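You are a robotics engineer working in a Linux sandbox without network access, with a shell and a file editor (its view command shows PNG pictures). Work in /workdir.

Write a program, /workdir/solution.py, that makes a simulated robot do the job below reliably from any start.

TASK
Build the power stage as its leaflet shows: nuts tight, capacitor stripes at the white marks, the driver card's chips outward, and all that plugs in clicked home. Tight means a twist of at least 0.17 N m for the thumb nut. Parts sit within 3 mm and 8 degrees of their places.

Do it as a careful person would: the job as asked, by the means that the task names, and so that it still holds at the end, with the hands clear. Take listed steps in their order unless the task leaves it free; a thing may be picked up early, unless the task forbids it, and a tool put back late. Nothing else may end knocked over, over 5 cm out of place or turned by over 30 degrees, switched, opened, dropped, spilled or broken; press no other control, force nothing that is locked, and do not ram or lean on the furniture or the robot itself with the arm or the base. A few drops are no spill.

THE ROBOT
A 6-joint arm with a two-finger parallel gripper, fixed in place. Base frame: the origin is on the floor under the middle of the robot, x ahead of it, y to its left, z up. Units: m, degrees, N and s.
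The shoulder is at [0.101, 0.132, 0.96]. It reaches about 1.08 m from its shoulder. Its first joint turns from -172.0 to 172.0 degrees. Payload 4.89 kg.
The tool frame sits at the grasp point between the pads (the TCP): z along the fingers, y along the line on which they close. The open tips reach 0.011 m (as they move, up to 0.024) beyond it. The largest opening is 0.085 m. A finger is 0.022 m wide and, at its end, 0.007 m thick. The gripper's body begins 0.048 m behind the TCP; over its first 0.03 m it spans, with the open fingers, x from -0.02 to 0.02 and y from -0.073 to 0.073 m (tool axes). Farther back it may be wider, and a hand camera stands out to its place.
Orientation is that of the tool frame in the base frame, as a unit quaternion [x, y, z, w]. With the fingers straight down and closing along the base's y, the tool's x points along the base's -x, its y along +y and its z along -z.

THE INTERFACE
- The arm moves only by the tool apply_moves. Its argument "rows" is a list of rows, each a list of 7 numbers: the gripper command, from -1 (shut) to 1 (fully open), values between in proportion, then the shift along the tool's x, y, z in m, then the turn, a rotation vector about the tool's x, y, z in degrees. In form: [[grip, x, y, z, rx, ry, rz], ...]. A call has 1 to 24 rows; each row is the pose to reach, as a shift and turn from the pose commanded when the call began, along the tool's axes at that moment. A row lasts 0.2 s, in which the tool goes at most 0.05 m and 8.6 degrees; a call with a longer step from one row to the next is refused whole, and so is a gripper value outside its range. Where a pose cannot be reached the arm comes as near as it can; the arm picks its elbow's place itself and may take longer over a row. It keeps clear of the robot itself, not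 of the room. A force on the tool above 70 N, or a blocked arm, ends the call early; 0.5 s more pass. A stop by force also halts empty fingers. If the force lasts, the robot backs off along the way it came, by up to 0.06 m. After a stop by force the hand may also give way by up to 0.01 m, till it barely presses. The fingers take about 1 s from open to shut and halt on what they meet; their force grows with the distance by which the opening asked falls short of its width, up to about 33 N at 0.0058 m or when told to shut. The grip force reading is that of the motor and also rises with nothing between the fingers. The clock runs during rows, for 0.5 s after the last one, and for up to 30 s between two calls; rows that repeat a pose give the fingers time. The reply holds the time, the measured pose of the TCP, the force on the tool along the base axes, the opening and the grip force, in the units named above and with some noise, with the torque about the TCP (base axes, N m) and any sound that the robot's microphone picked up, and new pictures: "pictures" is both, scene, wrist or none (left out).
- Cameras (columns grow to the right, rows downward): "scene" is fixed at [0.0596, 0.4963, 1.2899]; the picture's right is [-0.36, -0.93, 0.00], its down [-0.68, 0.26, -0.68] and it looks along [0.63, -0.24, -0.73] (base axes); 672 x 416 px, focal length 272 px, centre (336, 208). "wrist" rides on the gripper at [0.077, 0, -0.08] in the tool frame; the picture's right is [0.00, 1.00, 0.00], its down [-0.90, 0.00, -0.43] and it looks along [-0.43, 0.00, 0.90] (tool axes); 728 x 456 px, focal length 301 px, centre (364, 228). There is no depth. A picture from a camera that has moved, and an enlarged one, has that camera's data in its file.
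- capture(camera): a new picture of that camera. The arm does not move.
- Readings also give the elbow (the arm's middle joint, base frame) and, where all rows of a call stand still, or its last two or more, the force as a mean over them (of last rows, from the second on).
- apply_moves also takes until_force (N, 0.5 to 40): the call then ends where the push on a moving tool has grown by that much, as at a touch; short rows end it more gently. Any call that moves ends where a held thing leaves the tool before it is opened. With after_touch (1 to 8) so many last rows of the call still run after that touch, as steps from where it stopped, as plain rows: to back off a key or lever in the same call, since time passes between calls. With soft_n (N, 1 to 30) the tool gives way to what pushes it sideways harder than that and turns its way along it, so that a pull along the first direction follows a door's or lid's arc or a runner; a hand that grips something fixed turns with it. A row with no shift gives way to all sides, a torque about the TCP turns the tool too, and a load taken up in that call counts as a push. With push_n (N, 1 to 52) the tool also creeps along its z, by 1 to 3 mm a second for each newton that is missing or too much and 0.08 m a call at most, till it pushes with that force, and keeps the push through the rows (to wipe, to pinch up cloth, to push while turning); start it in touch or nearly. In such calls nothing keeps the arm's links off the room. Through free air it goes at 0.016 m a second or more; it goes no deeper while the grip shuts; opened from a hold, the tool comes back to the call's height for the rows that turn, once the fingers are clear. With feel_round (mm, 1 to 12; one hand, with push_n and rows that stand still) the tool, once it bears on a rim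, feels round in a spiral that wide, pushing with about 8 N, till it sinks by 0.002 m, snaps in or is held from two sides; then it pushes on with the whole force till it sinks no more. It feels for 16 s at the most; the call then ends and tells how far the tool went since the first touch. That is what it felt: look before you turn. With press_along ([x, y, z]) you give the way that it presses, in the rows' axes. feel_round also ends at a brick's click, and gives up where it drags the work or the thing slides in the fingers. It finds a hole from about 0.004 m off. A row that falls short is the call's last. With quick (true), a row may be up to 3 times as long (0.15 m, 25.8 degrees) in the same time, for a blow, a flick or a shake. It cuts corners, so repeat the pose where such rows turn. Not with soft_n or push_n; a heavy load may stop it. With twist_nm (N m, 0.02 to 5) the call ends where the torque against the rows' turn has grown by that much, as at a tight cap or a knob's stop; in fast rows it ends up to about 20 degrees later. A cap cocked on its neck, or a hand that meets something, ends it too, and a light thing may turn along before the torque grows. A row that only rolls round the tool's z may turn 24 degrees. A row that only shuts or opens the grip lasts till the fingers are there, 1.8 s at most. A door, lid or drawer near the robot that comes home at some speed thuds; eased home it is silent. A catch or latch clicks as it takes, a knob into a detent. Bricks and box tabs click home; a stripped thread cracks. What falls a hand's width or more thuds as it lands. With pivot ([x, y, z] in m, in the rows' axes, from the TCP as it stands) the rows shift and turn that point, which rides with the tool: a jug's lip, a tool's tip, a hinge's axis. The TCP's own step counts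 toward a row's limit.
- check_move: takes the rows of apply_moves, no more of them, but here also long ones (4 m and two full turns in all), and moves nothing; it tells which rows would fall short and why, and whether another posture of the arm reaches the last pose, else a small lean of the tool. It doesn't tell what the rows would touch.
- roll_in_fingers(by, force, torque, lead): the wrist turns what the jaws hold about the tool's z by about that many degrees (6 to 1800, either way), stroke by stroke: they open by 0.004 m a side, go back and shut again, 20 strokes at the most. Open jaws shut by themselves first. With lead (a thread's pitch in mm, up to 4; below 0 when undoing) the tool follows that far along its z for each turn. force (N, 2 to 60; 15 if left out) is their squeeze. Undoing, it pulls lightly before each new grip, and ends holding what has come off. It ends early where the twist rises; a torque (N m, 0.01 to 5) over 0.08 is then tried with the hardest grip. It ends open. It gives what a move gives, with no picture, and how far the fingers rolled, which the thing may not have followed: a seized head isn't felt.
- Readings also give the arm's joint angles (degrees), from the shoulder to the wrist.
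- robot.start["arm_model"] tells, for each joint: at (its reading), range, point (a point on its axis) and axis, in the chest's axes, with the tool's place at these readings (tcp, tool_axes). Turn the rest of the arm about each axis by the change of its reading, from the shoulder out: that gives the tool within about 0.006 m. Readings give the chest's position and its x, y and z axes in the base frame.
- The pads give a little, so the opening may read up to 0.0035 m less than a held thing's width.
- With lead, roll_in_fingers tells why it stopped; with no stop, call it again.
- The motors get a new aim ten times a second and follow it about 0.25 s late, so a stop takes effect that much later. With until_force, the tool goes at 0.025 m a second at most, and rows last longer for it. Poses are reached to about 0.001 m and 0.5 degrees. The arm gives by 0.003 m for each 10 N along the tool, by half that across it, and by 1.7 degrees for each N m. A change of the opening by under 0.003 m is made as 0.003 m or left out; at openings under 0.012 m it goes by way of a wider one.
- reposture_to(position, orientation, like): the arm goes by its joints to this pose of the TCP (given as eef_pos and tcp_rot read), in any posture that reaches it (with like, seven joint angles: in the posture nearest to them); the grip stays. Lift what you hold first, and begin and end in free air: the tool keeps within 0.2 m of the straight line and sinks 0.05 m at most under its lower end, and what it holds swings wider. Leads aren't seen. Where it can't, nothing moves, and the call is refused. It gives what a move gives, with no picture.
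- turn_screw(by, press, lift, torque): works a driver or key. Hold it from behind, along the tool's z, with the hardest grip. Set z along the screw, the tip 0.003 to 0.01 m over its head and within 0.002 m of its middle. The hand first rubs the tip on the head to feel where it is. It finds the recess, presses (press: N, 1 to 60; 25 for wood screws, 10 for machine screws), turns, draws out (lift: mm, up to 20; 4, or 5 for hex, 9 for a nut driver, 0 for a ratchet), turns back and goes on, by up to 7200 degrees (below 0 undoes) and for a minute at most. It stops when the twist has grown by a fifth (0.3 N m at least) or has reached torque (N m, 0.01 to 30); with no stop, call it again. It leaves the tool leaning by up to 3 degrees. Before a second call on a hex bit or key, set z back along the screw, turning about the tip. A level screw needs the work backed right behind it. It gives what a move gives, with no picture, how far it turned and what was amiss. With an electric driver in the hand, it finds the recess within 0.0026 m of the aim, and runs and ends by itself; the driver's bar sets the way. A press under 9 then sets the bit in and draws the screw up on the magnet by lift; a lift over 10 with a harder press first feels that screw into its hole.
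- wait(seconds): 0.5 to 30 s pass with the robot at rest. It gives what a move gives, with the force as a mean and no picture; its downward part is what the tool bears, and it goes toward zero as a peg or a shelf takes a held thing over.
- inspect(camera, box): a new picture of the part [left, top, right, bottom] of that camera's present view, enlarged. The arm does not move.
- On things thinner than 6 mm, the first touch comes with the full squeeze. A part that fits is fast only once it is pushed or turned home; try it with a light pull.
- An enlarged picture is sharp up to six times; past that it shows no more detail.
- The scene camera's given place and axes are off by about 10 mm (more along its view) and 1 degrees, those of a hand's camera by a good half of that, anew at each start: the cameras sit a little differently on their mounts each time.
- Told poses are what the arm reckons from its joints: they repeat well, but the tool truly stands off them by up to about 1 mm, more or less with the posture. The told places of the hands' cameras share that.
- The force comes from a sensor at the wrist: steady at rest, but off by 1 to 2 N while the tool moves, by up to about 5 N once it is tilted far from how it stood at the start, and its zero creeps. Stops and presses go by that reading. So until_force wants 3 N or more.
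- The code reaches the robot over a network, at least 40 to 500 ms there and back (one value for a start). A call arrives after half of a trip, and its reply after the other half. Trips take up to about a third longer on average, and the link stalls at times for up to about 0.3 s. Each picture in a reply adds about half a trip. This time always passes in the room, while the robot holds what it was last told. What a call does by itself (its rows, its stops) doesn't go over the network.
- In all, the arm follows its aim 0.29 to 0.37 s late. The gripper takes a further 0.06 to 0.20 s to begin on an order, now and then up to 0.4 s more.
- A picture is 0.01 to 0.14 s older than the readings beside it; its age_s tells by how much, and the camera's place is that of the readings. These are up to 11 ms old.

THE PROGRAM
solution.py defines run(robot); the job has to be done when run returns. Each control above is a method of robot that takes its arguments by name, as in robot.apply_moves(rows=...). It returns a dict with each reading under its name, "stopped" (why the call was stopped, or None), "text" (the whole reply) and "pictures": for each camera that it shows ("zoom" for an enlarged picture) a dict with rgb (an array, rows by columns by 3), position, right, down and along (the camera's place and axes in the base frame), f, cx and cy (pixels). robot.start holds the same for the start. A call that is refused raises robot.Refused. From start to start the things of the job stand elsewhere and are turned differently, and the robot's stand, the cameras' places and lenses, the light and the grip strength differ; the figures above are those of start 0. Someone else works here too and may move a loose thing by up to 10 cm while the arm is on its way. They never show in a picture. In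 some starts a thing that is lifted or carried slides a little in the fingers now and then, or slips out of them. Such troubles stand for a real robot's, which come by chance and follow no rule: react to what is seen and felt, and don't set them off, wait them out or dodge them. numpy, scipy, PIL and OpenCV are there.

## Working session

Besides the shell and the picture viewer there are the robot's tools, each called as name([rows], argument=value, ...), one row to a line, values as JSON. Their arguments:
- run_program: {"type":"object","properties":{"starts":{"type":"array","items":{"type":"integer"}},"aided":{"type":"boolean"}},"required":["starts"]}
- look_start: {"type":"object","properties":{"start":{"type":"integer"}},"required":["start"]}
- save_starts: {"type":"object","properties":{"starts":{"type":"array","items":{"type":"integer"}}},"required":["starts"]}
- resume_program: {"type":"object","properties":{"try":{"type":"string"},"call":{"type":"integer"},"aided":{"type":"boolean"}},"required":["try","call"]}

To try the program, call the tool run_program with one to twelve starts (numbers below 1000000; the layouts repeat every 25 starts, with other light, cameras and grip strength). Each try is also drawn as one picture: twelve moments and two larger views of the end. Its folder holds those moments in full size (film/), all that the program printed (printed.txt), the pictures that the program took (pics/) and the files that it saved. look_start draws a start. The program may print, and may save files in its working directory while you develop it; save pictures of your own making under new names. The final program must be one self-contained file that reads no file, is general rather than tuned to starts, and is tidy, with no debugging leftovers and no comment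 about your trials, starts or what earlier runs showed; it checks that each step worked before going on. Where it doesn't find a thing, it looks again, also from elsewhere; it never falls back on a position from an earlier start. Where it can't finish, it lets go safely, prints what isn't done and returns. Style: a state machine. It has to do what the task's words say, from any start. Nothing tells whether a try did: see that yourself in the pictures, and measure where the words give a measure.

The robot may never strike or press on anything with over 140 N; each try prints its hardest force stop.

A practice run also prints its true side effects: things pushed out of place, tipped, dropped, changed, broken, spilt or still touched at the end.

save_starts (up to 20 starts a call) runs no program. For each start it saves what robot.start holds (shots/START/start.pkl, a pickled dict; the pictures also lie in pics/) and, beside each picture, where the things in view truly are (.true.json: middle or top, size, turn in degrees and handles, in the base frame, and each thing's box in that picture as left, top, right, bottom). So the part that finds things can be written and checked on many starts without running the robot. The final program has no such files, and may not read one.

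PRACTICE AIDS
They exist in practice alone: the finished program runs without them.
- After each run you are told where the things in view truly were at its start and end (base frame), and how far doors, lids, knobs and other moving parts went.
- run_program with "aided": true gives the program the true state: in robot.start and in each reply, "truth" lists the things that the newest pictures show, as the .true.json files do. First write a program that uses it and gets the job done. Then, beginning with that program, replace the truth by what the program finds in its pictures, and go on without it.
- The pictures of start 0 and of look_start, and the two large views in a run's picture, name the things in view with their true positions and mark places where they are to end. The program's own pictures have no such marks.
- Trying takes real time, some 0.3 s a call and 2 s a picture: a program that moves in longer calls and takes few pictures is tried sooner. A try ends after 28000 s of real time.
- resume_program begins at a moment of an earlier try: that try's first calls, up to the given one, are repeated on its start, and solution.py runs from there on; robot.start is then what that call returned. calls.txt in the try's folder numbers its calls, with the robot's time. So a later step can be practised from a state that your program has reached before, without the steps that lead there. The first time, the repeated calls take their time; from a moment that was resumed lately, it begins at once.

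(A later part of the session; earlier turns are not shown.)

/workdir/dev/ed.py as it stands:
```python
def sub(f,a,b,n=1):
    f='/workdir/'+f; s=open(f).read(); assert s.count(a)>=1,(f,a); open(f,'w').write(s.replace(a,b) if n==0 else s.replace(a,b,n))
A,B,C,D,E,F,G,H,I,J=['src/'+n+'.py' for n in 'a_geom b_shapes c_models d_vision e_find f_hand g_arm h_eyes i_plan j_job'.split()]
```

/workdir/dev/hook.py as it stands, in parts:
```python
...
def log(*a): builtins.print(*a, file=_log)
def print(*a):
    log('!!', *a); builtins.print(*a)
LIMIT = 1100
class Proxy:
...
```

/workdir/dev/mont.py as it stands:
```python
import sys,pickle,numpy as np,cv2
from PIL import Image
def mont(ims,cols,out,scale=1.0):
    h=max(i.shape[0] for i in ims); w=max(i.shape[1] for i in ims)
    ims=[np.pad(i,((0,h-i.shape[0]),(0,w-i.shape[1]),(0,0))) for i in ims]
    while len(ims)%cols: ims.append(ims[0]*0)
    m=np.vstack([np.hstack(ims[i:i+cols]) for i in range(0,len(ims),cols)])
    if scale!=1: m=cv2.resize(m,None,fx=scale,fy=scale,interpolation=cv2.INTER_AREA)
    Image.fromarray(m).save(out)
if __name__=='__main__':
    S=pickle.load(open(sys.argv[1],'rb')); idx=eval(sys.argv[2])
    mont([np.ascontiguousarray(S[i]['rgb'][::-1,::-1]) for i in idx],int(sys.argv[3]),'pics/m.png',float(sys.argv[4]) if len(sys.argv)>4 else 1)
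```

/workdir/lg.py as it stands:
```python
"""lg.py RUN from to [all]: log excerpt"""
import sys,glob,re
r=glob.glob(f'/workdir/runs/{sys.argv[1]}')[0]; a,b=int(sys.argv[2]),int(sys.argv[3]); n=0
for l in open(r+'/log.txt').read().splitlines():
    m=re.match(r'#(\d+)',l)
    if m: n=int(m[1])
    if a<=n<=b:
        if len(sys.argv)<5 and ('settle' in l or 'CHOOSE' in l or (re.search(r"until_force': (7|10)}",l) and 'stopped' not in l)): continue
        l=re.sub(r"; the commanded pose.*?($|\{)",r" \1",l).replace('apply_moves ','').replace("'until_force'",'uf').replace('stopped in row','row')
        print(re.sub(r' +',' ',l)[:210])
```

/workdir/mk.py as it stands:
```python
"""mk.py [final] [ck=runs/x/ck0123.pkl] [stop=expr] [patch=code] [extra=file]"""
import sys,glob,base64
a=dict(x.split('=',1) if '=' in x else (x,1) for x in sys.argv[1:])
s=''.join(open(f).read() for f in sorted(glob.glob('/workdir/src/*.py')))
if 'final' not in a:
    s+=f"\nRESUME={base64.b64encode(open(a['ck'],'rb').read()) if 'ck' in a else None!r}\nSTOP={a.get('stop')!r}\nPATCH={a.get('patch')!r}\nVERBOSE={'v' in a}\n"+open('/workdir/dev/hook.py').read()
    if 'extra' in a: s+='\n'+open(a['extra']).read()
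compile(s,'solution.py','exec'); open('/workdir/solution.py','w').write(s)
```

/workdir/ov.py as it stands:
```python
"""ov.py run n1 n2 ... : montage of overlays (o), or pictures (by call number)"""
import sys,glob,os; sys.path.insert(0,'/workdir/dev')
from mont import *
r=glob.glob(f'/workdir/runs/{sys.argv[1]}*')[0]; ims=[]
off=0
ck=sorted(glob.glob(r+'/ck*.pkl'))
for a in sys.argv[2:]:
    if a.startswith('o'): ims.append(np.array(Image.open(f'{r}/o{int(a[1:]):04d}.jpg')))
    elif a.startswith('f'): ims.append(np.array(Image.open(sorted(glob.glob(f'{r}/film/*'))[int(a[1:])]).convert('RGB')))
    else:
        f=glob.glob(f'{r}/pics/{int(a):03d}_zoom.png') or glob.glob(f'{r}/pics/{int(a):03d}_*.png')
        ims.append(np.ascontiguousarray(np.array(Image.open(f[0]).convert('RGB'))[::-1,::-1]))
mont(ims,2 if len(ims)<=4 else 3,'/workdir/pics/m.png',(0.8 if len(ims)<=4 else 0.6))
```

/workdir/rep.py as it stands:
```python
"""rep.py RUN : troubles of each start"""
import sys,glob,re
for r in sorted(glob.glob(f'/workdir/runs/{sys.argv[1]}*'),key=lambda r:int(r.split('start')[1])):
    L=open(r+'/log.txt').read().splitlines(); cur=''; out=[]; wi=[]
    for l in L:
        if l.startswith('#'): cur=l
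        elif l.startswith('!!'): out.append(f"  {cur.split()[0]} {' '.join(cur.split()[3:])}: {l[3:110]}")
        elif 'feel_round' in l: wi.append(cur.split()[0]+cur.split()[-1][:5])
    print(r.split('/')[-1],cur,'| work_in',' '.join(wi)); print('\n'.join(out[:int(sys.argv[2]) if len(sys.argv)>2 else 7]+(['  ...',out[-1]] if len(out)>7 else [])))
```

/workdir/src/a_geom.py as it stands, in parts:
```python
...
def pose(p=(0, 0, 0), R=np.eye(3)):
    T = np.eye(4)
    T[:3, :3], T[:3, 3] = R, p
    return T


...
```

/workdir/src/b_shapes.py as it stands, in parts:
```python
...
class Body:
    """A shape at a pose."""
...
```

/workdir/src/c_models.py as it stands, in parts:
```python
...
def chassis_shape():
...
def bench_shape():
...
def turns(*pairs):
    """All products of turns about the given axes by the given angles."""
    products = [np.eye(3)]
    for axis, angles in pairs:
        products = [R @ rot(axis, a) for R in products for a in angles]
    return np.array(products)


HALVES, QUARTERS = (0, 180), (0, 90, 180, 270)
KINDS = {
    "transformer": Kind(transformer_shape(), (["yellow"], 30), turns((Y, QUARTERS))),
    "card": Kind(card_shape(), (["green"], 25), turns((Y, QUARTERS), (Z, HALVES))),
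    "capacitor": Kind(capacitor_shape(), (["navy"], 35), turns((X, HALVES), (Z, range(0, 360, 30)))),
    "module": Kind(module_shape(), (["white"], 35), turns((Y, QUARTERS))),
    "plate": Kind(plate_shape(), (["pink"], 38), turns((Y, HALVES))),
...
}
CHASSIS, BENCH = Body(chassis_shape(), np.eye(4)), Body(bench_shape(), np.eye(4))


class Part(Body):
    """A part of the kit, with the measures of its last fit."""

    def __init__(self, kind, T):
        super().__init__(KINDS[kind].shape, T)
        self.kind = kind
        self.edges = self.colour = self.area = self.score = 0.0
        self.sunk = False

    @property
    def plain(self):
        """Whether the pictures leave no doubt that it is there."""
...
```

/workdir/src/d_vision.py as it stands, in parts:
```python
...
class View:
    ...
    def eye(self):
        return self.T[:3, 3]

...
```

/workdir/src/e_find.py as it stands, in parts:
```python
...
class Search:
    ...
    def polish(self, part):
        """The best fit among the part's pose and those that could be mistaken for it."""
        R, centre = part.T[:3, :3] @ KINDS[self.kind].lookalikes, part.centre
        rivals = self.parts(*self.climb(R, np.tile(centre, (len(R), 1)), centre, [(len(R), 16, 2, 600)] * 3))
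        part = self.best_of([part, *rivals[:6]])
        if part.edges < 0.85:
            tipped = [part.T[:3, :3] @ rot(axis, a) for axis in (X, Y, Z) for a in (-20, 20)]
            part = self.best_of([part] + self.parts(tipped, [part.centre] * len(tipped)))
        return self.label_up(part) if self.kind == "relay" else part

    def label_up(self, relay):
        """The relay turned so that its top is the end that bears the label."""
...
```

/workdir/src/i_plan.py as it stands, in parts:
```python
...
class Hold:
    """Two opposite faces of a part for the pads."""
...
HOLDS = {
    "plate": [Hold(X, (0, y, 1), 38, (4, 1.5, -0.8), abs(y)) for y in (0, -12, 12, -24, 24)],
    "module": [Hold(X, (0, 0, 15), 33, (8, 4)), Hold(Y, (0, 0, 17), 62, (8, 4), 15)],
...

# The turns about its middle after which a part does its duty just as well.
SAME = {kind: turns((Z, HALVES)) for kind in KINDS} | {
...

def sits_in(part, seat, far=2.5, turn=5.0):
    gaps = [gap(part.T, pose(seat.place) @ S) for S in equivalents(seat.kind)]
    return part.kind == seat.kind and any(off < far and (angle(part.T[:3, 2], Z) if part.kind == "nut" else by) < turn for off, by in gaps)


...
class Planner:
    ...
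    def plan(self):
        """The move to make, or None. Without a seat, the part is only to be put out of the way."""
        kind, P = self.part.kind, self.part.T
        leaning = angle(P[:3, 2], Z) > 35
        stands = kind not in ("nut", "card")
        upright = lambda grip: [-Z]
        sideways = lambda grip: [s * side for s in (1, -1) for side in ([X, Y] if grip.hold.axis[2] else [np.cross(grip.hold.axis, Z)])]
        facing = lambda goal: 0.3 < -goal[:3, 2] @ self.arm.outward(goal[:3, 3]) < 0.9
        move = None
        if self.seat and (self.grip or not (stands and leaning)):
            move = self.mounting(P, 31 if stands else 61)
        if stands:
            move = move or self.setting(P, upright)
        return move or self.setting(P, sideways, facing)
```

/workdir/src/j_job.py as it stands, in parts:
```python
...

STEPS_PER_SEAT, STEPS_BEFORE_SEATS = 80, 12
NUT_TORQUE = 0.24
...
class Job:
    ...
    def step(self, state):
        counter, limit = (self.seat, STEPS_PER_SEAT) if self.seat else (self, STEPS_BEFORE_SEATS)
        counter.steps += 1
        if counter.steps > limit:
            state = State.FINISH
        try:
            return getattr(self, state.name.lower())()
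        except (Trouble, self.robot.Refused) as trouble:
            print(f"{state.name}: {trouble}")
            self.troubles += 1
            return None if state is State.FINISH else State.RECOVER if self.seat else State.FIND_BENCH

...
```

View /workdir/pics/m.png

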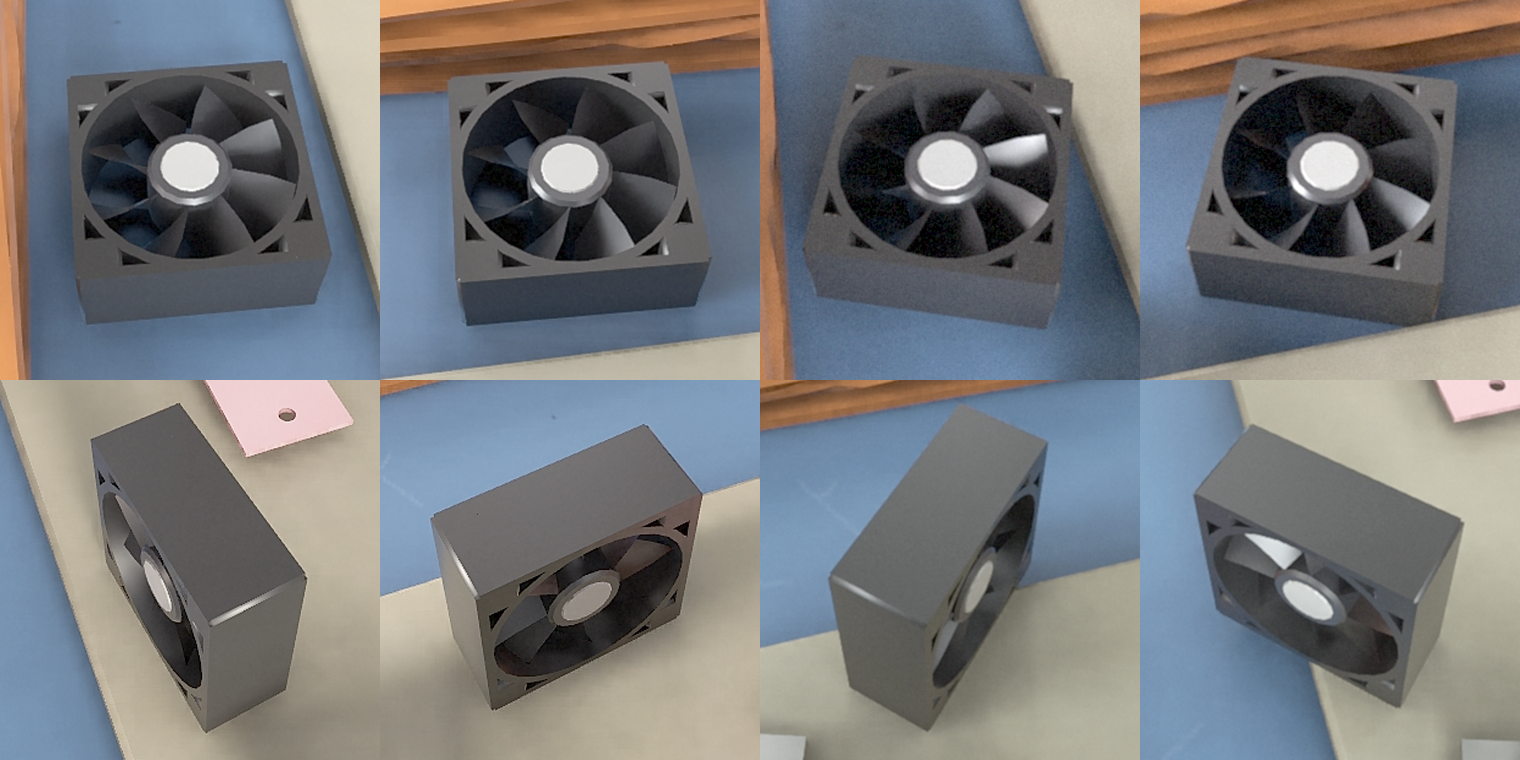

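```bash
cd /workdir && python3 - <<'E'
exec(open('/workdir/dev/ed.py').read())
s=open(I).read()
a=s.index('# The turns about its middle after which a part does'); b=s.index('def sits_in')
blk=s[a:b]; open(I,'w').write(s[:a].rstrip('\n')+'\n\n\n'+s[b:])
sub(C,'''CHASSIS, BENCH = Body(chassis_shape(), np.eye(4)), Body(bench_shape(), np.eye(4))

''','''CHASSIS, BENCH = Body(chassis_shape(), np.eye(4)), Body(bench_shape(), np.eye(4))

# The turns about its middle after which a part does its duty just as well.
SAME = {kind: turns((Z, HALVES)) for kind in KINDS} | {
    "plate": turns((Z, HALVES), (Y, HALVES)), "fan": turns((Z, HALVES), (X, QUARTERS)),
    "nut": turns((Z, range(0, 360, 15))), "capacitor": turns(), "card": turns()}


@lru_cache
def equivalents(kind):
    middle = KINDS[kind].shape.middle
    return [pose(middle, R) @ pose(-middle) for R in SAME[kind]]

''')
sub(E,'''        return self.label_up(part) if''','''        part.T = max((part.T @ S for S in equivalents(self.kind)), key=lambda T: round(T[2, 2], 3))
        return self.label_up(part) if''')
sub(I,"upright = lambda grip: [-Z]","upright = lambda grip: np.unique(-SAME[kind][:, :, 2].round(), axis=0)")
E
python3 mk.py
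```

```text
(no output)
```

run_program(starts=[0,1,4,6])

```text
start 0: the program ran to its end; ended at 397 s after 207 calls; force stops 0; side effects: none; picture: runs/018_start0/film.png
truly, at the start (base frame, m): pink insulator plate middle [0.507, 0.762, 0.759], turned -45.0 degrees; white switching module middle [0.404, 0.652, 0.769], turned -41.0 degrees; pink insulator plate middle [0.454, 0.815, 0.759], turned -45.0 degrees; white switching module middle [0.295, 0.697, 0.769], turned -146.0 degrees; small square fan middle [0.348, 0.786, 0.78], turned -37.0 degrees; thumb nut middle [0.411, 0.526, 0.76], turned -86.0 degrees; thumb nut middle [0.479, 0.521, 0.77], turned -45.0 degrees; thumb nut middle [0.514, 0.486, 0.77], turned -45.0 degrees; thumb nut middle [0.569, 0.464, 0.76], turned -121.0 degrees; red bus bar middle [0.663, 0.373, 0.766], turned -45.0 degrees; blue bus bar middle [0.631, 0.341, 0.766], turned -45.0 degrees; striped capacitor middle [0.769, 0.286, 0.768], turned -153.0 degrees; striped capacitor middle [0.765, 0.176, 0.767], turned -60.0 degrees; striped capacitor middle [0.933, 0.233, 0.768], turned 131.0 degrees; main transformer middle [0.909, 0.114, 0.762], turned -132.0 degrees; orange start relay middle [0.882, 0.179, 0.761], turned 39.0 degrees
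truly, at the end (base frame, m): pink insulator plate middle [0.497, 0.772, 0.758], turned -45.0 degrees; white switching module middle [0.404, 0.652, 0.769], turned -41.0 degrees; pink insulator plate middle [0.595, 0.617, 0.797], turned -45.0 degrees; white switching module middle [0.295, 0.696, 0.769], turned -147.0 degrees; small square fan middle [0.348, 0.786, 0.78], turned -37.0 degrees; thumb nut middle [0.411, 0.526, 0.76], turned -86.0 degrees; thumb nut middle [0.479, 0.521, 0.77], turned -45.0 degrees; thumb nut middle [0.514, 0.486, 0.77], turned -45.0 degrees; thumb nut middle [0.569, 0.464, 0.76], turned -121.0 degrees; red bus bar middle [0.663, 0.373, 0.766], turned -45.0 degrees; blue bus bar middle [0.631, 0.341, 0.766], turned -45.0 degrees; striped capacitor middle [0.769, 0.286, 0.768], turned -153.0 degrees; striped capacitor middle [0.765, 0.176, 0.767], turned -60.0 degrees; striped capacitor middle [0.933, 0.233, 0.768], turned 131.0 degrees; main transformer middle [0.909, 0.114, 0.762], turned -132.0 degrees; orange start relay middle [0.882, 0.179, 0.761], turned 39.0 degrees
GRASP: the fingers did not close on the plate
LOCATE: no way to take the plate
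LOCATE: no way to take the plate
LOCATE: no way to take the plate
LOCATE: no way to take the plate
LOCATE: no way to take the plate
LOCATE: no way to take the plate
LOCATE: no way to take the plate
LOCATE: no way to take the plate
LOCATE: no way to take the plate
LOCATE: no way to take the plate
LOCATE: no way to take the plate
LOCATE: no way to take the plate
LOCATE: no way to take the plate
LOCATE: no way to take the plate
LOCATE: no way to take the plate
LOCATE: no way to take the plate
LOCATE: no way to take the plate
LOCATE: no way to take the plate
LOCATE: no way to take the plate
LOCATE: no way to take the plate
LOCATE: no way to take the plate
LOCATE: no way to take the plate
LOCATE: no way to take the plate
LOCATE: no way to take the plate
LOCATE: no way to take the plate
LOCATE: no way to take the plate
Not done: plate, module, module, nut, nut, nut, nut, red bar, blue bar, capacitor, capacitor, capacitor, relay, transformer, card, fan.

start 1: the program ran to its end; ended at 376 s after 208 calls; force stops 0; side effects: none; picture: runs/018_start1/film.png
truly, at the start (base frame, m): pink insulator plate middle [0.507, 0.691, 0.759], turned -45.0 degrees; white switching module middle [0.342, 0.571, 0.769], turned -145.0 degrees; pink insulator plate middle [0.454, 0.744, 0.759], turned -45.0 degrees; white switching module middle [0.267, 0.658, 0.769], turned 145.0 degrees; small square fan middle [0.411, 0.818, 0.78], turned -89.0 degrees; thumb nut middle [0.404, 0.496, 0.76], turned -102.0 degrees; thumb nut middle [0.456, 0.455, 0.76], turned -106.0 degrees; thumb nut middle [0.479, 0.385, 0.756], turned -133.0 degrees; thumb nut middle [0.568, 0.405, 0.76], turned 10.0 degrees; red bus bar middle [0.663, 0.302, 0.766], turned -45.0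 degrees; blue bus bar middle [0.631, 0.27, 0.766], turned -45.0 degrees; striped capacitor middle [0.698, 0.164, 0.767], turned 119.0 degrees; striped capacitor middle [0.791, 0.146, 0.775], turned -10.0 degrees; striped capacitor middle [0.871, 0.107, 0.768], turned 174.0 degrees; main transformer middle [0.825, 0.252, 0.778], turned -33.0 degrees; orange start relay middle [0.801, 0.064, 0.761], turned -65.0 degrees
truly, at the end (base frame, m): pink insulator plate middle [0.596, 0.546, 0.797], turned -45.0 degrees; white switching module middle [0.342, 0.571, 0.769], turned -145.0 degrees; pink insulator plate middle [0.463, 0.734, 0.758], turned -45.0 degrees; white switching module middle [0.267, 0.658, 0.769], turned 145.0 degrees; small square fan middle [0.411, 0.818, 0.78], turned -89.0 degrees; thumb nut middle [0.404, 0.496, 0.76], turned -102.0 degrees; thumb nut middle [0.456, 0.455, 0.76], turned -106.0 degrees; thumb nut middle [0.479, 0.385, 0.756], turned -133.0 degrees; thumb nut middle [0.568, 0.405, 0.76], turned 10.0 degrees; red bus bar middle [0.663, 0.302, 0.766], turned -45.0 degrees; blue bus bar middle [0.631, 0.27, 0.766], turned -45.0 degrees; striped capacitor middle [0.698, 0.164, 0.767], turned 119.0 degrees; striped capacitor middle [0.791, 0.146, 0.775], turned -10.0 degrees; striped capacitor middle [0.871, 0.107, 0.768], turned 174.0 degrees; main transformer middle [0.825, 0.252, 0.778], turned -33.0 degrees; orange start relay middle [0.801, 0.064, 0.761], turned -65.0 degrees
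GRASP: the fingers did not close on the plate
LOCATE: no way to take the plate
LOCATE: no way to take the plate
LOCATE: no way to take the plate
LOCATE: no way to take the plate
LOCATE: no way to take the plate
LOCATE: no way to take the plate
LOCATE: no way to take the plate
LOCATE: no way to take the plate
LOCATE: no way to take the plate
LOCATE: no way to take the plate
LOCATE: no way to take the plate
LOCATE: no way to take the plate
LOCATE: no way to take the plate
LOCATE: no way to take the plate
LOCATE: no way to take the plate
LOCATE: no way to take the plate
LOCATE: no way to take the plate
LOCATE: no way to take the plate
LOCATE: no way to take the plate
LOCATE: no way to take the plate
LOCATE: no way to take the plate
LOCATE: no way to take the plate
LOCATE: no way to take the plate
LOCATE: no way to take the plate
LOCATE: no way to take the plate
LOCATE: no way to take the plate
Not done: plate, module, module, nut, nut, nut, nut, red bar, blue bar, capacitor, capacitor, capacitor, relay, transformer, card, fan.

start 4: the program ran to its end; ended at 426 s after 222 calls; force stops 0; side effects: none; picture: runs/018_start4/film.png
truly, at the start (base frame, m): pink insulator plate middle [0.401, 0.726, 0.759], turned -45.0 degrees; white switching module middle [0.298, 0.617, 0.769], turned -41.0 degrees; pink insulator plate middle [0.348, 0.779, 0.759], turned -45.0 degrees; white switching module middle [0.249, 0.666, 0.769], turned -51.0 degrees; small square fan middle [0.159, 0.771, 0.752], turned -13.0 degrees; thumb nut middle [0.378, 0.634, 0.76], turned 89.0 degrees; thumb nut middle [0.373, 0.486, 0.77], turned -45.0 degrees; thumb nut middle [0.425, 0.457, 0.76], turned -144.0 degrees; thumb nut middle [0.408, 0.396, 0.759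], turned -151.0 degrees; red bus bar middle [0.556, 0.337, 0.766], turned -45.0 degrees; blue bus bar middle [0.525, 0.305, 0.766], turned -45.0 degrees; striped capacitor middle [0.684, 0.289, 0.768], turned -89.0 degrees; striped capacitor middle [0.684, 0.181, 0.775], turned -10.0 degrees; striped capacitor middle [0.752, 0.126, 0.768], turned -125.0 degrees; main transformer middle [0.793, 0.078, 0.767], turned 168.0 degrees; orange start relay middle [0.828, 0.217, 0.761], turned 169.0 degrees
truly, at the end (base frame, m): pink insulator plate middle [0.417, 0.714, 0.756], turned -45.0 degrees; white switching module middle [0.298, 0.617, 0.769], turned -41.0 degrees; pink insulator plate middle [0.489, 0.582, 0.797], turned 135.0 degrees; white switching module middle [0.249, 0.666, 0.769], turned -51.0 degrees; small square fan middle [0.159, 0.771, 0.752], turned -13.0 degrees; thumb nut middle [0.378, 0.634, 0.76], turned 89.0 degrees; thumb nut middle [0.373, 0.486, 0.77], turned -45.0 degrees; thumb nut middle [0.425, 0.457, 0.76], turned -144.0 degrees; blue bus bar middle [0.525, 0.305, 0.766], turned -45.0 degrees; striped capacitor middle [0.684, 0.289, 0.768], turned -89.0 degrees; striped capacitor middle [0.684, 0.181, 0.775], turned -10.0 degrees; striped capacitor middle [0.752, 0.126, 0.768], turned -125.0 degrees; main transformer middle [0.793, 0.078, 0.767], turned 168.0 degrees; orange start relay middle [0.828, 0.217, 0.761], turned 169.0 degrees; green driver card middle [0.825, 0.33, 0.776], turned -45.0 degrees; power chassis middle [0.564, 0.507, 0.793], turned -45.0 degrees
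GRASP: the fingers did not close on the plate
GRASP: the fingers did not close on the plate
GRASP: the fingers did not close on the plate
LOCATE: no way to take the plate
LOCATE: no way to take the plate
LOCATE: no way to take the plate
GRASP: the fingers did not close on the plate
LOCATE: no way to take the plate
LOCATE: no way to take the plate
LOCATE: no way to take the plate
LOCATE: no way to take the plate
LOCATE: no way to take the plate
LOCATE: no way to take the plate
LOCATE: no way to take the plate
LOCATE: no way to take the plate
LOCATE: no way to take the plate
LOCATE: no way to take the plate
LOCATE: no way to take the plate
LOCATE: no way to take the plate
LOCATE: no way to take the plate
LOCATE: no way to take the plate
LOCATE: no way to take the plate
LOCATE: no way to take the plate
LOCATE: no way to take the plate
LOCATE: no way to take the plate
LOCATE: no way to take the plate
Not done: plate, module, module, nut, nut, nut, nut, red bar, blue bar, capacitor, capacitor, capacitor, relay, transformer, card, fan.

start 6: the program ran to its end; ended at 379 s after 208 calls; force stops 0; side effects: none; picture: runs/018_start6/film.png
truly, at the start (base frame, m): pink insulator plate middle [0.436, 0.691, 0.759], turned -45.0 degrees; white switching module middle [0.334, 0.581, 0.769], turned -41.0 degrees; pink insulator plate middle [0.383, 0.744, 0.759], turned -45.0 degrees; white switching module middle [0.284, 0.631, 0.769], turned -51.0 degrees; small square fan middle [0.222, 0.726, 0.777], turned -166.0 degrees; thumb nut middle [0.378, 0.535, 0.76], turned 175.0 degrees; thumb nut middle [0.425, 0.477, 0.76], turned -91.0 degrees; thumb nut middle [0.443, 0.415, 0.77], turned -45.0 degrees; thumb nut middle [0.493, 0.383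, 0.76], turned -106.0 degrees; red bus bar middle [0.592, 0.302, 0.766], turned -45.0 degrees; blue bus bar middle [0.52, 0.262, 0.756], turned -83.0 degrees; striped capacitor middle [0.627, 0.102, 0.758], turned -127.0 degrees; striped capacitor middle [0.72, 0.146, 0.775], turned -10.0 degrees; striped capacitor middle [0.844, 0.041, 0.758], turned -79.0 degrees; main transformer middle [0.774, 0.275, 0.772], turned 15.0 degrees; orange start relay middle [0.73, 0.205, 0.761], turned 138.0 degrees
truly, at the end (base frame, m): pink insulator plate middle [0.525, 0.546, 0.797], turned -45.0 degrees; white switching module middle [0.334, 0.581, 0.769], turned -41.0 degrees; pink insulator plate middle [0.393, 0.735, 0.758], turned -45.0 degrees; white switching module middle [0.284, 0.631, 0.769], turned -51.0 degrees; small square fan middle [0.222, 0.726, 0.777], turned -166.0 degrees; thumb nut middle [0.378, 0.535, 0.76], turned 175.0 degrees; thumb nut middle [0.425, 0.477, 0.76], turned -91.0 degrees; thumb nut middle [0.443, 0.415, 0.77], turned -45.0 degrees; thumb nut middle [0.493, 0.383, 0.76], turned -106.0 degrees; red bus bar middle [0.592, 0.302, 0.766], turned -45.0 degrees; blue bus bar middle [0.52, 0.262, 0.756], turned -83.0 degrees; striped capacitor middle [0.627, 0.102, 0.758], turned -127.0 degrees; striped capacitor middle [0.72, 0.146, 0.775], turned -10.0 degrees; striped capacitor middle [0.844, 0.041, 0.758], turned -79.0 degrees; main transformer middle [0.774, 0.275, 0.772], turned 15.0 degrees; orange start relay middle [0.73, 0.205, 0.761], turned 138.0 degrees
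GRASP: the fingers did not close on the plate
LOCATE: no way to take the plate
LOCATE: no way to take the plate
LOCATE: no way to take the plate
LOCATE: no way to take the plate
LOCATE: no way to take the plate
LOCATE: no way to take the plate
LOCATE: no way to take the plate
LOCATE: no way to take the plate
LOCATE: no way to take the plate
LOCATE: no way to take the plate
LOCATE: no way to take the plate
LOCATE: no way to take the plate
LOCATE: no way to take the plate
LOCATE: no way to take the plate
LOCATE: no way to take the plate
LOCATE: no way to take the plate
LOCATE: no way to take the plate
LOCATE: no way to take the plate
LOCATE: no way to take the plate
LOCATE: no way to take the plate
LOCATE: no way to take the plate
LOCATE: no way to take the plate
LOCATE: no way to take the plate
LOCATE: no way to take the plate
LOCATE: no way to take the plate
LOCATE: no way to take the plate
Not done: plate, module, module, nut, nut, nut, nut, red bar, blue bar, capacitor, capacitor, capacitor, relay, transformer, card, fan.
```

```bash
cd /workdir && python3 lg.py 018_start0 42 62 all | grep -v "sight\|offset"; python3 ov.py 018_start0 $(ls runs/018_start0/pics | grep zoom.png | sed -n 18,21p | cut -d_ -f1)
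```

```text
#44 t96 GRASP plate
 seen plate #46 ok d[0.05 0.22 0.07] r0.0 e0.99 c2.94 a5.02
 #48 {uf: 7} p[-269.12 39.13 36.08] F[-0.28 -0.85 -0.6 ] w52.4 
 #49 {uf: 7} p[-269.55 39.98 30.58] F[ 0.14 -0.14 0. ] w52.4 
 #50 {} p[-273.37 40.25 40.18] F[-6.29 -2.77 16.3 ] w11.6 
!! GRASP: the fingers did not close on the plate
#50 t108 RECOVER plate
 #52 {uf: 15} p[-269.97 39.83 75.58] F[ 0.28 -0.28 0.2 ] w20.0 
#52 t113 CHOOSE plate
#52 t113 LOCATE plate
!! LOCATE: no way to take the plate
#56 t118 RECOVER plate
 #58 {uf: 15} p[-226.36 53.82 193.58] F[ 0. -0.99 -0.3 ] w85.3 
#58 t124 CHOOSE plate
#58 t124 LOCATE plate
!! LOCATE: no way to take the plate
#62 t129 RECOVER plate
 #64 {uf: 15} p[-260.83 -33.69 182.38] F[ 0.71 -1.27 0.3 ] w85.3 
```

View /workdir/pics/m.png

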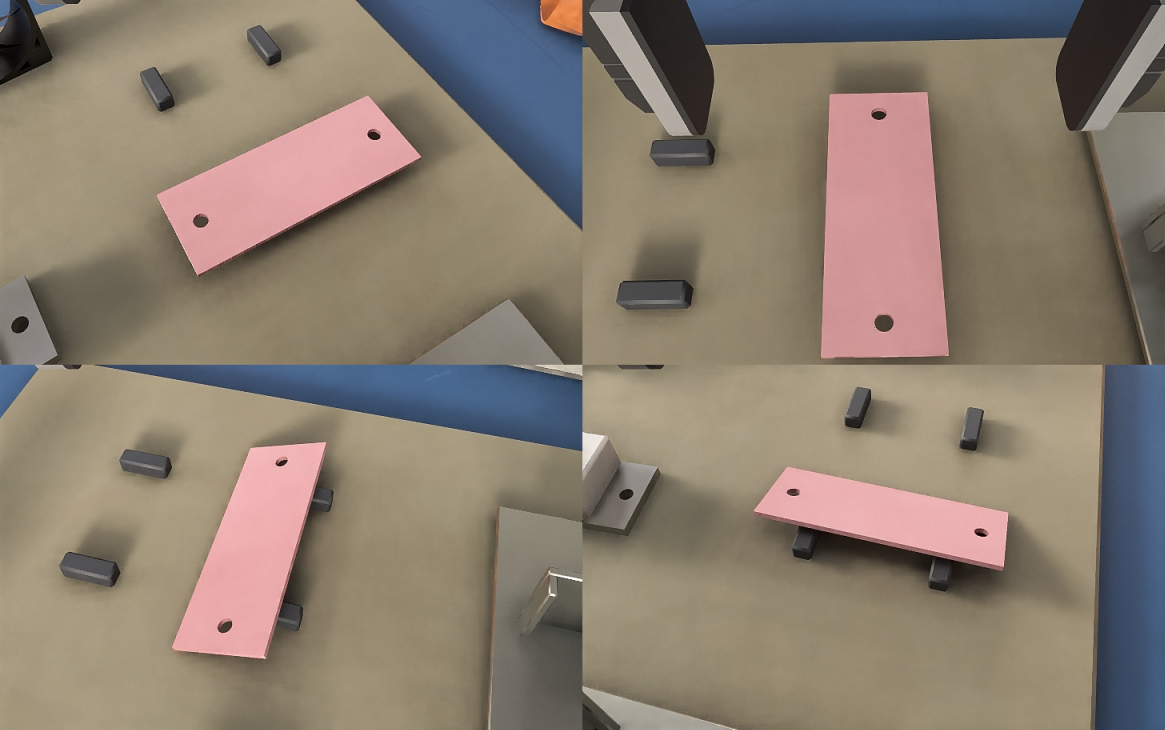

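```bash
cd /workdir && python3 - <<'E'
exec(open('/workdir/dev/ed.py').read())
sub(I,'''[Hold(X, (0, y, 1), 38, (4, 1.5, -0.8), abs(y)) for y in (0, -12, 12, -24, 24)]''','''[Hold(X, (0, y, 1), 38, (bite,), cost + abs(y)) for y in (0, -12, 12, -24, 24) for bite, cost in ((4, 0), (-0.8, 100))]''')
sub('dev/hook.py',"log('!!', *a); builtins.print(*a)","log('!!', *a)\n    if str(a[0]).startswith(('Not done', 'The power', 'Traceback')): builtins.print(*a)")
sub(J,"if counter.steps > limit:","if counter.steps > limit or self.troubles > TROUBLES_PER_SEAT:")
sub(J,"STEPS_PER_SEAT, STEPS_BEFORE_SEATS = 80, 12","STEPS_PER_SEAT, TROUBLES_PER_SEAT, STEPS_BEFORE_SEATS = 80, 10, 12")
E
python3 mk.py
```

```text
(no output)
```

run_program(starts=[0,1,4,6])

```text
start 0: the program ran to its end; ended at 2196 s after 741 calls; force stops 0; side effects: none; picture: runs/019_start0/film.png
truly, at the start (base frame, m): pink insulator plate middle [0.507, 0.762, 0.759], turned -45.0 degrees; white switching module middle [0.404, 0.652, 0.769], turned -41.0 degrees; pink insulator plate middle [0.454, 0.815, 0.759], turned -45.0 degrees; white switching module middle [0.295, 0.697, 0.769], turned -146.0 degrees; small square fan middle [0.348, 0.786, 0.78], turned -37.0 degrees; thumb nut middle [0.411, 0.526, 0.76], turned -86.0 degrees; thumb nut middle [0.479, 0.521, 0.77], turned -45.0 degrees; thumb nut middle [0.514, 0.486, 0.77], turned -45.0 degrees; thumb nut middle [0.569, 0.464, 0.76], turned -121.0 degrees; red bus bar middle [0.663, 0.373, 0.766], turned -45.0 degrees; blue bus bar middle [0.631, 0.341, 0.766], turned -45.0 degrees; striped capacitor middle [0.769, 0.286, 0.768], turned -153.0 degrees; striped capacitor middle [0.765, 0.176, 0.767], turned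 -60.0 degrees; striped capacitor middle [0.933, 0.233, 0.768], turned 131.0 degrees; main transformer middle [0.909, 0.114, 0.762], turned -132.0 degrees; orange start relay middle [0.882, 0.179, 0.761], turned 39.0 degrees
truly, at the end (base frame, m): pink insulator plate middle [0.639, 0.575, 0.797], turned -45.0 degrees; white switching module middle [0.597, 0.618, 0.817], turned -45.0 degrees; pink insulator plate middle [0.596, 0.618, 0.797], turned -45.0 degrees; white switching module middle [0.639, 0.575, 0.817], turned -45.0 degrees; small square fan middle [0.437, 0.691, 0.78], turned -45.0 degrees; thumb nut middle [0.61, 0.547, 0.823], turned -174.0 degrees; thumb nut middle [0.625, 0.646, 0.823], turned -72.0 degrees; thumb nut middle [0.568, 0.589, 0.823], turned 142.0 degrees; thumb nut middle [0.667, 0.603, 0.823], turned -162.0 degrees; red bus bar middle [0.647, 0.583, 0.835], turned 134.0 degrees; blue bus bar middle [0.63, 0.567, 0.835], turned 135.0 degrees; striped capacitor middle [0.755, 0.526, 0.793], turned -45.0 degrees; striped capacitor middle [0.721, 0.492, 0.793], turned -44.0 degrees; striped capacitor middle [0.687, 0.458, 0.793], turned -46.0 degrees; main transformer middle [0.804, 0.474, 0.796], turned 135.0 degrees; orange start relay middle [0.764, 0.434, 0.784], turned -45.0 degrees
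Not done: fan.

start 1: the program ran to its end; ended at 2241 s after 816 calls; force stops 0; side effects: none; picture: runs/019_start1/film.png
truly, at the start (base frame, m): pink insulator plate middle [0.507, 0.691, 0.759], turned -45.0 degrees; white switching module middle [0.342, 0.571, 0.769], turned -145.0 degrees; pink insulator plate middle [0.454, 0.744, 0.759], turned -45.0 degrees; white switching module middle [0.267, 0.658, 0.769], turned 145.0 degrees; small square fan middle [0.411, 0.818, 0.78], turned -89.0 degrees; thumb nut middle [0.404, 0.496, 0.76], turned -102.0 degrees; thumb nut middle [0.456, 0.455, 0.76], turned -106.0 degrees; thumb nut middle [0.479, 0.385, 0.756], turned -133.0 degrees; thumb nut middle [0.568, 0.405, 0.76], turned 10.0 degrees; red bus bar middle [0.663, 0.302, 0.766], turned -45.0 degrees; blue bus bar middle [0.631, 0.27, 0.766], turned -45.0 degrees; striped capacitor middle [0.698, 0.164, 0.767], turned 119.0 degrees; striped capacitor middle [0.791, 0.146, 0.775], turned -10.0 degrees; striped capacitor middle [0.871, 0.107, 0.768], turned 174.0 degrees; main transformer middle [0.825, 0.252, 0.778], turned -33.0 degrees; orange start relay middle [0.801, 0.064, 0.761], turned -65.0 degrees
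truly, at the end (base frame, m): pink insulator plate middle [0.597, 0.546, 0.797], turned -45.0 degrees; white switching module middle [0.596, 0.547, 0.817], turned -45.0 degrees; white switching module middle [0.638, 0.504, 0.817], turned 135.0 degrees; small square fan middle [0.436, 0.62, 0.78], turned 135.0 degrees; thumb nut middle [0.624, 0.575, 0.823], turned -174.0 degrees; thumb nut middle [0.61, 0.476, 0.823], turned -173.0 degrees; thumb nut middle [0.568, 0.518, 0.823], turned 180.0 degrees; red bus bar middle [0.647, 0.512, 0.835], turned 135.0 degrees; blue bus bar middle [0.63, 0.495, 0.835], turned 134.0 degrees; striped capacitor middle [0.687, 0.387, 0.793], turned -45.0 degrees; striped capacitor middle [0.755, 0.455, 0.793], turned -45.0 degrees; striped capacitor middle [0.721, 0.421, 0.793], turned -44.0 degrees; main transformer middle [0.804, 0.403, 0.796], turned 135.0 degrees; orange start relay middle [0.764, 0.364, 0.783], turned 135.0 degrees; green driver card middle [0.729, 0.328, 0.794], turned -45.0 degrees; power chassis middle [0.67, 0.472, 0.793], turned -45.0 degrees
Not done: fan.

start 4: the program ran to its end; ended at 2182 s after 760 calls; force stops 0; side effects: none; picture: runs/019_start4/film.png
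truly, at the start (base frame, m): pink insulator plate middle [0.401, 0.726, 0.759], turned -45.0 degrees; white switching module middle [0.298, 0.617, 0.769], turned -41.0 degrees; pink insulator plate middle [0.348, 0.779, 0.759], turned -45.0 degrees; white switching module middle [0.249, 0.666, 0.769], turned -51.0 degrees; small square fan middle [0.159, 0.771, 0.752], turned -13.0 degrees; thumb nut middle [0.378, 0.634, 0.76], turned 89.0 degrees; thumb nut middle [0.373, 0.486, 0.77], turned -45.0 degrees; thumb nut middle [0.425, 0.457, 0.76], turned -144.0 degrees; thumb nut middle [0.408, 0.396, 0.759], turned -151.0 degrees; red bus bar middle [0.556, 0.337, 0.766], turned -45.0 degrees; blue bus bar middle [0.525, 0.305, 0.766], turned -45.0 degrees; striped capacitor middle [0.684, 0.289, 0.768], turned -89.0 degrees; striped capacitor middle [0.684, 0.181, 0.775], turned -10.0 degrees; striped capacitor middle [0.752, 0.126, 0.768], turned -125.0 degrees; main transformer middle [0.793, 0.078, 0.767], turned 168.0 degrees; orange start relay middle [0.828, 0.217, 0.761], turned 169.0 degrees
truly, at the end (base frame, m): pink insulator plate middle [0.532, 0.539, 0.797], turned -45.0 degrees; white switching module middle [0.49, 0.583, 0.817], turned -45.0 degrees; pink insulator plate middle [0.49, 0.583, 0.797], turned -45.0 degrees; white switching module middle [0.532, 0.539, 0.817], turned 135.0 degrees; small square fan middle [0.33, 0.656, 0.78], turned 135.0 degrees; thumb nut middle [0.56, 0.567, 0.823], turned 175.0 degrees; thumb nut middle [0.461, 0.553, 0.823], turned -1.0 degrees; thumb nut middle [0.503, 0.511, 0.823], turned -174.0 degrees; thumb nut middle [0.518, 0.61, 0.823], turned -170.0 degrees; red bus bar middle [0.54, 0.548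, 0.835], turned -46.0 degrees; blue bus bar middle [0.523, 0.531, 0.835], turned -45.0 degrees; striped capacitor middle [0.614, 0.456, 0.793], turned -46.0 degrees; striped capacitor middle [0.648, 0.49, 0.793], turned -45.0 degrees; striped capacitor middle [0.58, 0.422, 0.793], turned -47.0 degrees; main transformer middle [0.697, 0.438, 0.796], turned 135.0 degrees; orange start relay middle [0.657, 0.398, 0.783], turned 135.0 degrees
Not done: fan.

start 6: the program ran to its end; ended at 2353 s after 886 calls; force stops 0; side effects: none; picture: runs/019_start6/film.png
truly, at the start (base frame, m): pink insulator plate middle [0.436, 0.691, 0.759], turned -45.0 degrees; white switching module middle [0.334, 0.581, 0.769], turned -41.0 degrees; pink insulator plate middle [0.383, 0.744, 0.759], turned -45.0 degrees; white switching module middle [0.284, 0.631, 0.769], turned -51.0 degrees; small square fan middle [0.222, 0.726, 0.777], turned -166.0 degrees; thumb nut middle [0.378, 0.535, 0.76], turned 175.0 degrees; thumb nut middle [0.425, 0.477, 0.76], turned -91.0 degrees; thumb nut middle [0.443, 0.415, 0.77], turned -45.0 degrees; thumb nut middle [0.493, 0.383, 0.76], turned -106.0 degrees; red bus bar middle [0.592, 0.302, 0.766], turned -45.0 degrees; blue bus bar middle [0.52, 0.262, 0.756], turned -83.0 degrees; striped capacitor middle [0.627, 0.102, 0.758], turned -127.0 degrees; striped capacitor middle [0.72, 0.146, 0.775], turned -10.0 degrees; striped capacitor middle [0.844, 0.041, 0.758], turned -79.0 degrees; main transformer middle [0.774, 0.275, 0.772], turned 15.0 degrees; orange start relay middle [0.73, 0.205, 0.761], turned 138.0 degrees
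truly, at the end (base frame, m): pink insulator plate middle [0.526, 0.547, 0.797], turned -45.0 degrees; white switching module middle [0.526, 0.547, 0.817], turned -45.0 degrees; pink insulator plate middle [0.568, 0.504, 0.797], turned -45.0 degrees; white switching module middle [0.568, 0.503, 0.817], turned 135.0 degrees; small square fan middle [0.366, 0.621, 0.78], turned 135.0 degrees; thumb nut middle [0.54, 0.476, 0.823], turned -172.0 degrees; thumb nut middle [0.554, 0.575, 0.823], turned -140.0 degrees; thumb nut middle [0.497, 0.518, 0.823], turned 172.0 degrees; thumb nut middle [0.596, 0.532, 0.823], turned -179.0 degrees; red bus bar middle [0.576, 0.512, 0.835], turned 134.0 degrees; blue bus bar middle [0.559, 0.495, 0.835], turned -45.0 degrees; striped capacitor middle [0.65, 0.421, 0.793], turned -46.0 degrees; striped capacitor middle [0.684, 0.455, 0.793], turned -45.0 degrees; striped capacitor middle [0.616, 0.387, 0.793], turned -45.0 degrees; main transformer middle [0.733, 0.403, 0.796], turned -44.0 degrees; orange start relay middle [0.693, 0.364, 0.783], turned 135.0 degrees
Not done: fan.
```

```bash
cd /workdir && python3 rep.py 019 4; n=$(grep -m1 "LOCATE relay" runs/019_start0/log.txt | cut -d' ' -f1 | tr -d '#'); python3 lg.py 019_start0 $n $((n+135)) | grep -v "offset\| w[0-9.]* held\|seen .* ok\|LOCATE\|GRASP"
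```

```text
019_start0 #735 t2182 RECOVER fan | work_in #227nut #446relay #486trans
  #535 fan: PRESS: the fan did not click home
  #549 fan: PRESS: the fan did not click home
  #563 fan: PRESS: the fan did not click home
  #596 fan: PRESS: the fan did not click home
  ...
  #735 fan: Not done: fan.
019_start1 #810 t2228 RECOVER fan | work_in #122modul #448relay #458relay #488relay #499relay #510relay #541relay
  #97 module: ALIGN: the part slipped in the fingers
  #448 relay: INSERT: the relay does not go in
  #458 relay: INSERT: the relay does not go in
  #462 relay: ALIGN: the part slipped in the fingers
  ...
  #810 fan: Not done: fan.
019_start4 #754 t2168 RECOVER fan | work_in #225nut #346capac #428relay #567fan #749fan
  #555 fan: PRESS: the fan did not click home
  #569 fan: PRESS: the fan did not click home
  #583 fan: PRESS: the fan did not click home
  #617 fan: PRESS: the fan did not click home
  ...
  #754 fan: Not done: fan.
019_start6 #880 t2339 RECOVER fan | work_in #572relay #631trans #678fan #725fan #770fan
  #95 module: ALIGN: the part slipped in the fingers
  #169 nut: ALIGN: the nut does not show in the fingers as it should
  #182 nut: INSERT: the nut does not go in
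  #310 blue bar: SET_DOWN: the part slipped in the fingers
  ...
  #880 fan: Not done: fan.
 relay [ 407.21 -106.36 11.46] tilt 89.8 e0.96 c2.70 -> w28 o42 20>70 cost 48 goal [ 375. -150. 0.]
#422 t1510 SET_DOWN relay
 sight #424 moved [-1.42 -0.03 1.33] r[ 0.1 -0.77 0.06] e0.90
 #425 {uf: 6} p[ 359.71 -137.89 34.71] F[0.7 2.97 1.9 ] w28.0 
 #426 {uf: 4} p[ 359.56 -137.04 28.51] F[0.14 3.11 3.9 ] w28.0 row 7: F was asked 
 let go at [ 374.81 -149.65 0.27] r[ 0.32 -0.45 -130.12]
 relay [ 374.58 -149.9 15.51] tilt 0.4 e0.96 c2.32 -> w28 o42 0>0 cost 0 goal [143. -10. 18.]
#439 t1546 ALIGN relay
 sight #441 moved [-0.17 -0.1 -0.93] r[ 0.02 0.38 -0.01] e0.80
 sight #443 moved [-0.13 -0.04 -0.06] r[ 0.13 -0.03 -0.03] e0.78
#446 t1558 INSERT relay
 #447 {uf: 6} p[142.43 -10.52 63.21] F[-1.48 -1.77 0.7 ] w28.0 row 4: F was asked 
 #448 {'push_n': 14, 'feel_round': 3, 'press_along': [-0.0058571592777502905, -0.006756722989350164, 0.9999600193905954]} p[142.22 -12.14 56.21] F[-0.42 0.28 -3.4 ] w28.0 row 2: it sank and bears again, or is h
 height 2.0
#448 t1568 PRESS relay
 let go at [142.16 -10.21 19.96] r[ -0.28 3.81 -179.8 ]
#450 t1572 CHECK relay
 transformer [ 471.32 -132.87 12.21] tilt 93.1 e0.89 c2.74 -> w55.4 o69 33>60 cost 41 goal [ 390. -165. 0.]
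#462 t1593 SET_DOWN transformer
 sight #464 moved [-0.13 0.31 -0.43] r[-0.07 -0.25 -0.04] e0.78
 #465 {uf: 6} p[ 398.57 -168.02 50.11] F[ 0.36 -2.62 -1.8 ] w54.7 
 #466 {uf: 4} p[ 398.43 -168.59 45.71] F[ 0.92 -2.76 -1.9 ] w54.7 row 6: F was asked 
 let go at [ 390. -165.15 0.65] r[ -0.14 0.2 -110. ]
 transformer [ 390.18 -164.93 28.79] tilt 0.2 e0.92 c2.53 -> w55.4 o69 0>0 cost 0 goal [143. 46. 18.]
#479 t1628 ALIGN transformer
 sight #481 moved [-1. -0.67 0.06] r[-0.13 0.5 0.01] e0.92
 sight #483 moved [ 0.08 -0.02 0.22] r[ 0.07 -0.16 -0.06] e0.83
#486 t1639 INSERT transformer
 #487 {uf: 6} p[142.77 45.49 74.21] F[-0.42 0.14 -2.6 ] w54.7 row 6: F was asked 
 #488 {'push_n': 14, 'feel_round': 3, 'press_along': [0.006619958735323723, 0.004920942723748801, 0.9999659796558343]} p[142.7 44. 71.01] F[-0.92 1.2 -1.4 ] w54.7 row 2: it sank and bears again, or is held from
 height 2.8
#488 t1649 PRESS transformer
 #489 {uf: 28} p[142.2 44.92 69.01] F[-2.75 -2.34 18.6 ] w54.7 {'heard': 'snap'}
 let go at [142.8 47.24 18.8 ] r[ 0.11 -2.05 179.95]
#491 t1656 CHECK transformer
 card [309.58 60.69 25.62] tilt 5.1 e0.87 c1.74 -> w5 o19 12>10 cost 17 goal [143. -58. 18.]
#503 t1678 ALIGN card
 sight #505 moved [ 0.03 0.52 -0.67] r[-0.12 0.33 0.29] e0.84
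 sight #507 moved [ 0.08 0.07 -0.04] r[-0.4 -0.06 0.06] e0.88
#510 t1689 INSERT card
 #511 {uf: 6} p[140.52 -59.88 76.71] F[0.57 0.28 2. ] w6.0 row 11: F was asked 
 height 2.2
#511 t1692 PRESS card
 #512 {uf: 28} p[140.24 -60.02 75.31] F[-1.33 -6.58 25.6 ] w6.0 {'heard': 'snap'}
 let go at [143.34 -57.83 18.81] r[ 0.18 -0.18 -0. ]
#514 t1699 CHECK card
 fan [-399.6 -55.46 30.08] tilt 0.1 e0.86 c2.39 -> w60 o74 0>0 cost 3 goal [-165. 0. 4.]
#526 t1722 ALIGN fan
 sight #528 moved [-0.14 -0.05 -0.09] r[-0.1 0.08 0.06] e0.72
 sight #530 moved [ 0.32 0.24 -0.08] r[-0.06 0. 0.02] e0.72
#533 t1734 INSERT fan
 #534 {uf: 6} p[-165.18 -0.24 61.41] F[-0.21 0.07 2.7 ] w60.1 
 #535 {uf: 6} p[-165.18 -0.24 61.31] F[-0.07 0.07 1.5 ] w60.1 row 3: F was asked 
 height 2.3
#535 t1741 PRESS fan
 #536 {uf: 28} p[-165.11 0.25 61.11] F[-0.2 -5.73 27.3 ] w60.1 
 #537 {uf: 38} p[-165.18 0.61 59.11] F[-1.05 -8.7 54.6 ] w60.1 
 #538 {uf: 40} p[-165.18 0.61 59.21] F[-1.2 -0.92 25.3 ] w60.1 
!! PRESS: the fan did not click home
#538 t1750 RECOVER fan
 #539 {} p[-165.18 0.61 59.21] F[-1.2 -0.92 25.4 ] w60.1 
 #540 {uf: 25} p[-164.75 -0.52 65.91] F[0.21 0.07 0.1 ] w60.1 
#540 t1753 ALIGN fan
 sight #542 moved [-0.26 -0.16 -1.63] r[ 0.17 -0.15 -0.05] e0.70
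 sight #544 moved [ 0.1 -0.11 -0.26] r[ 0.09 -0.09 0.03] e0.69
```

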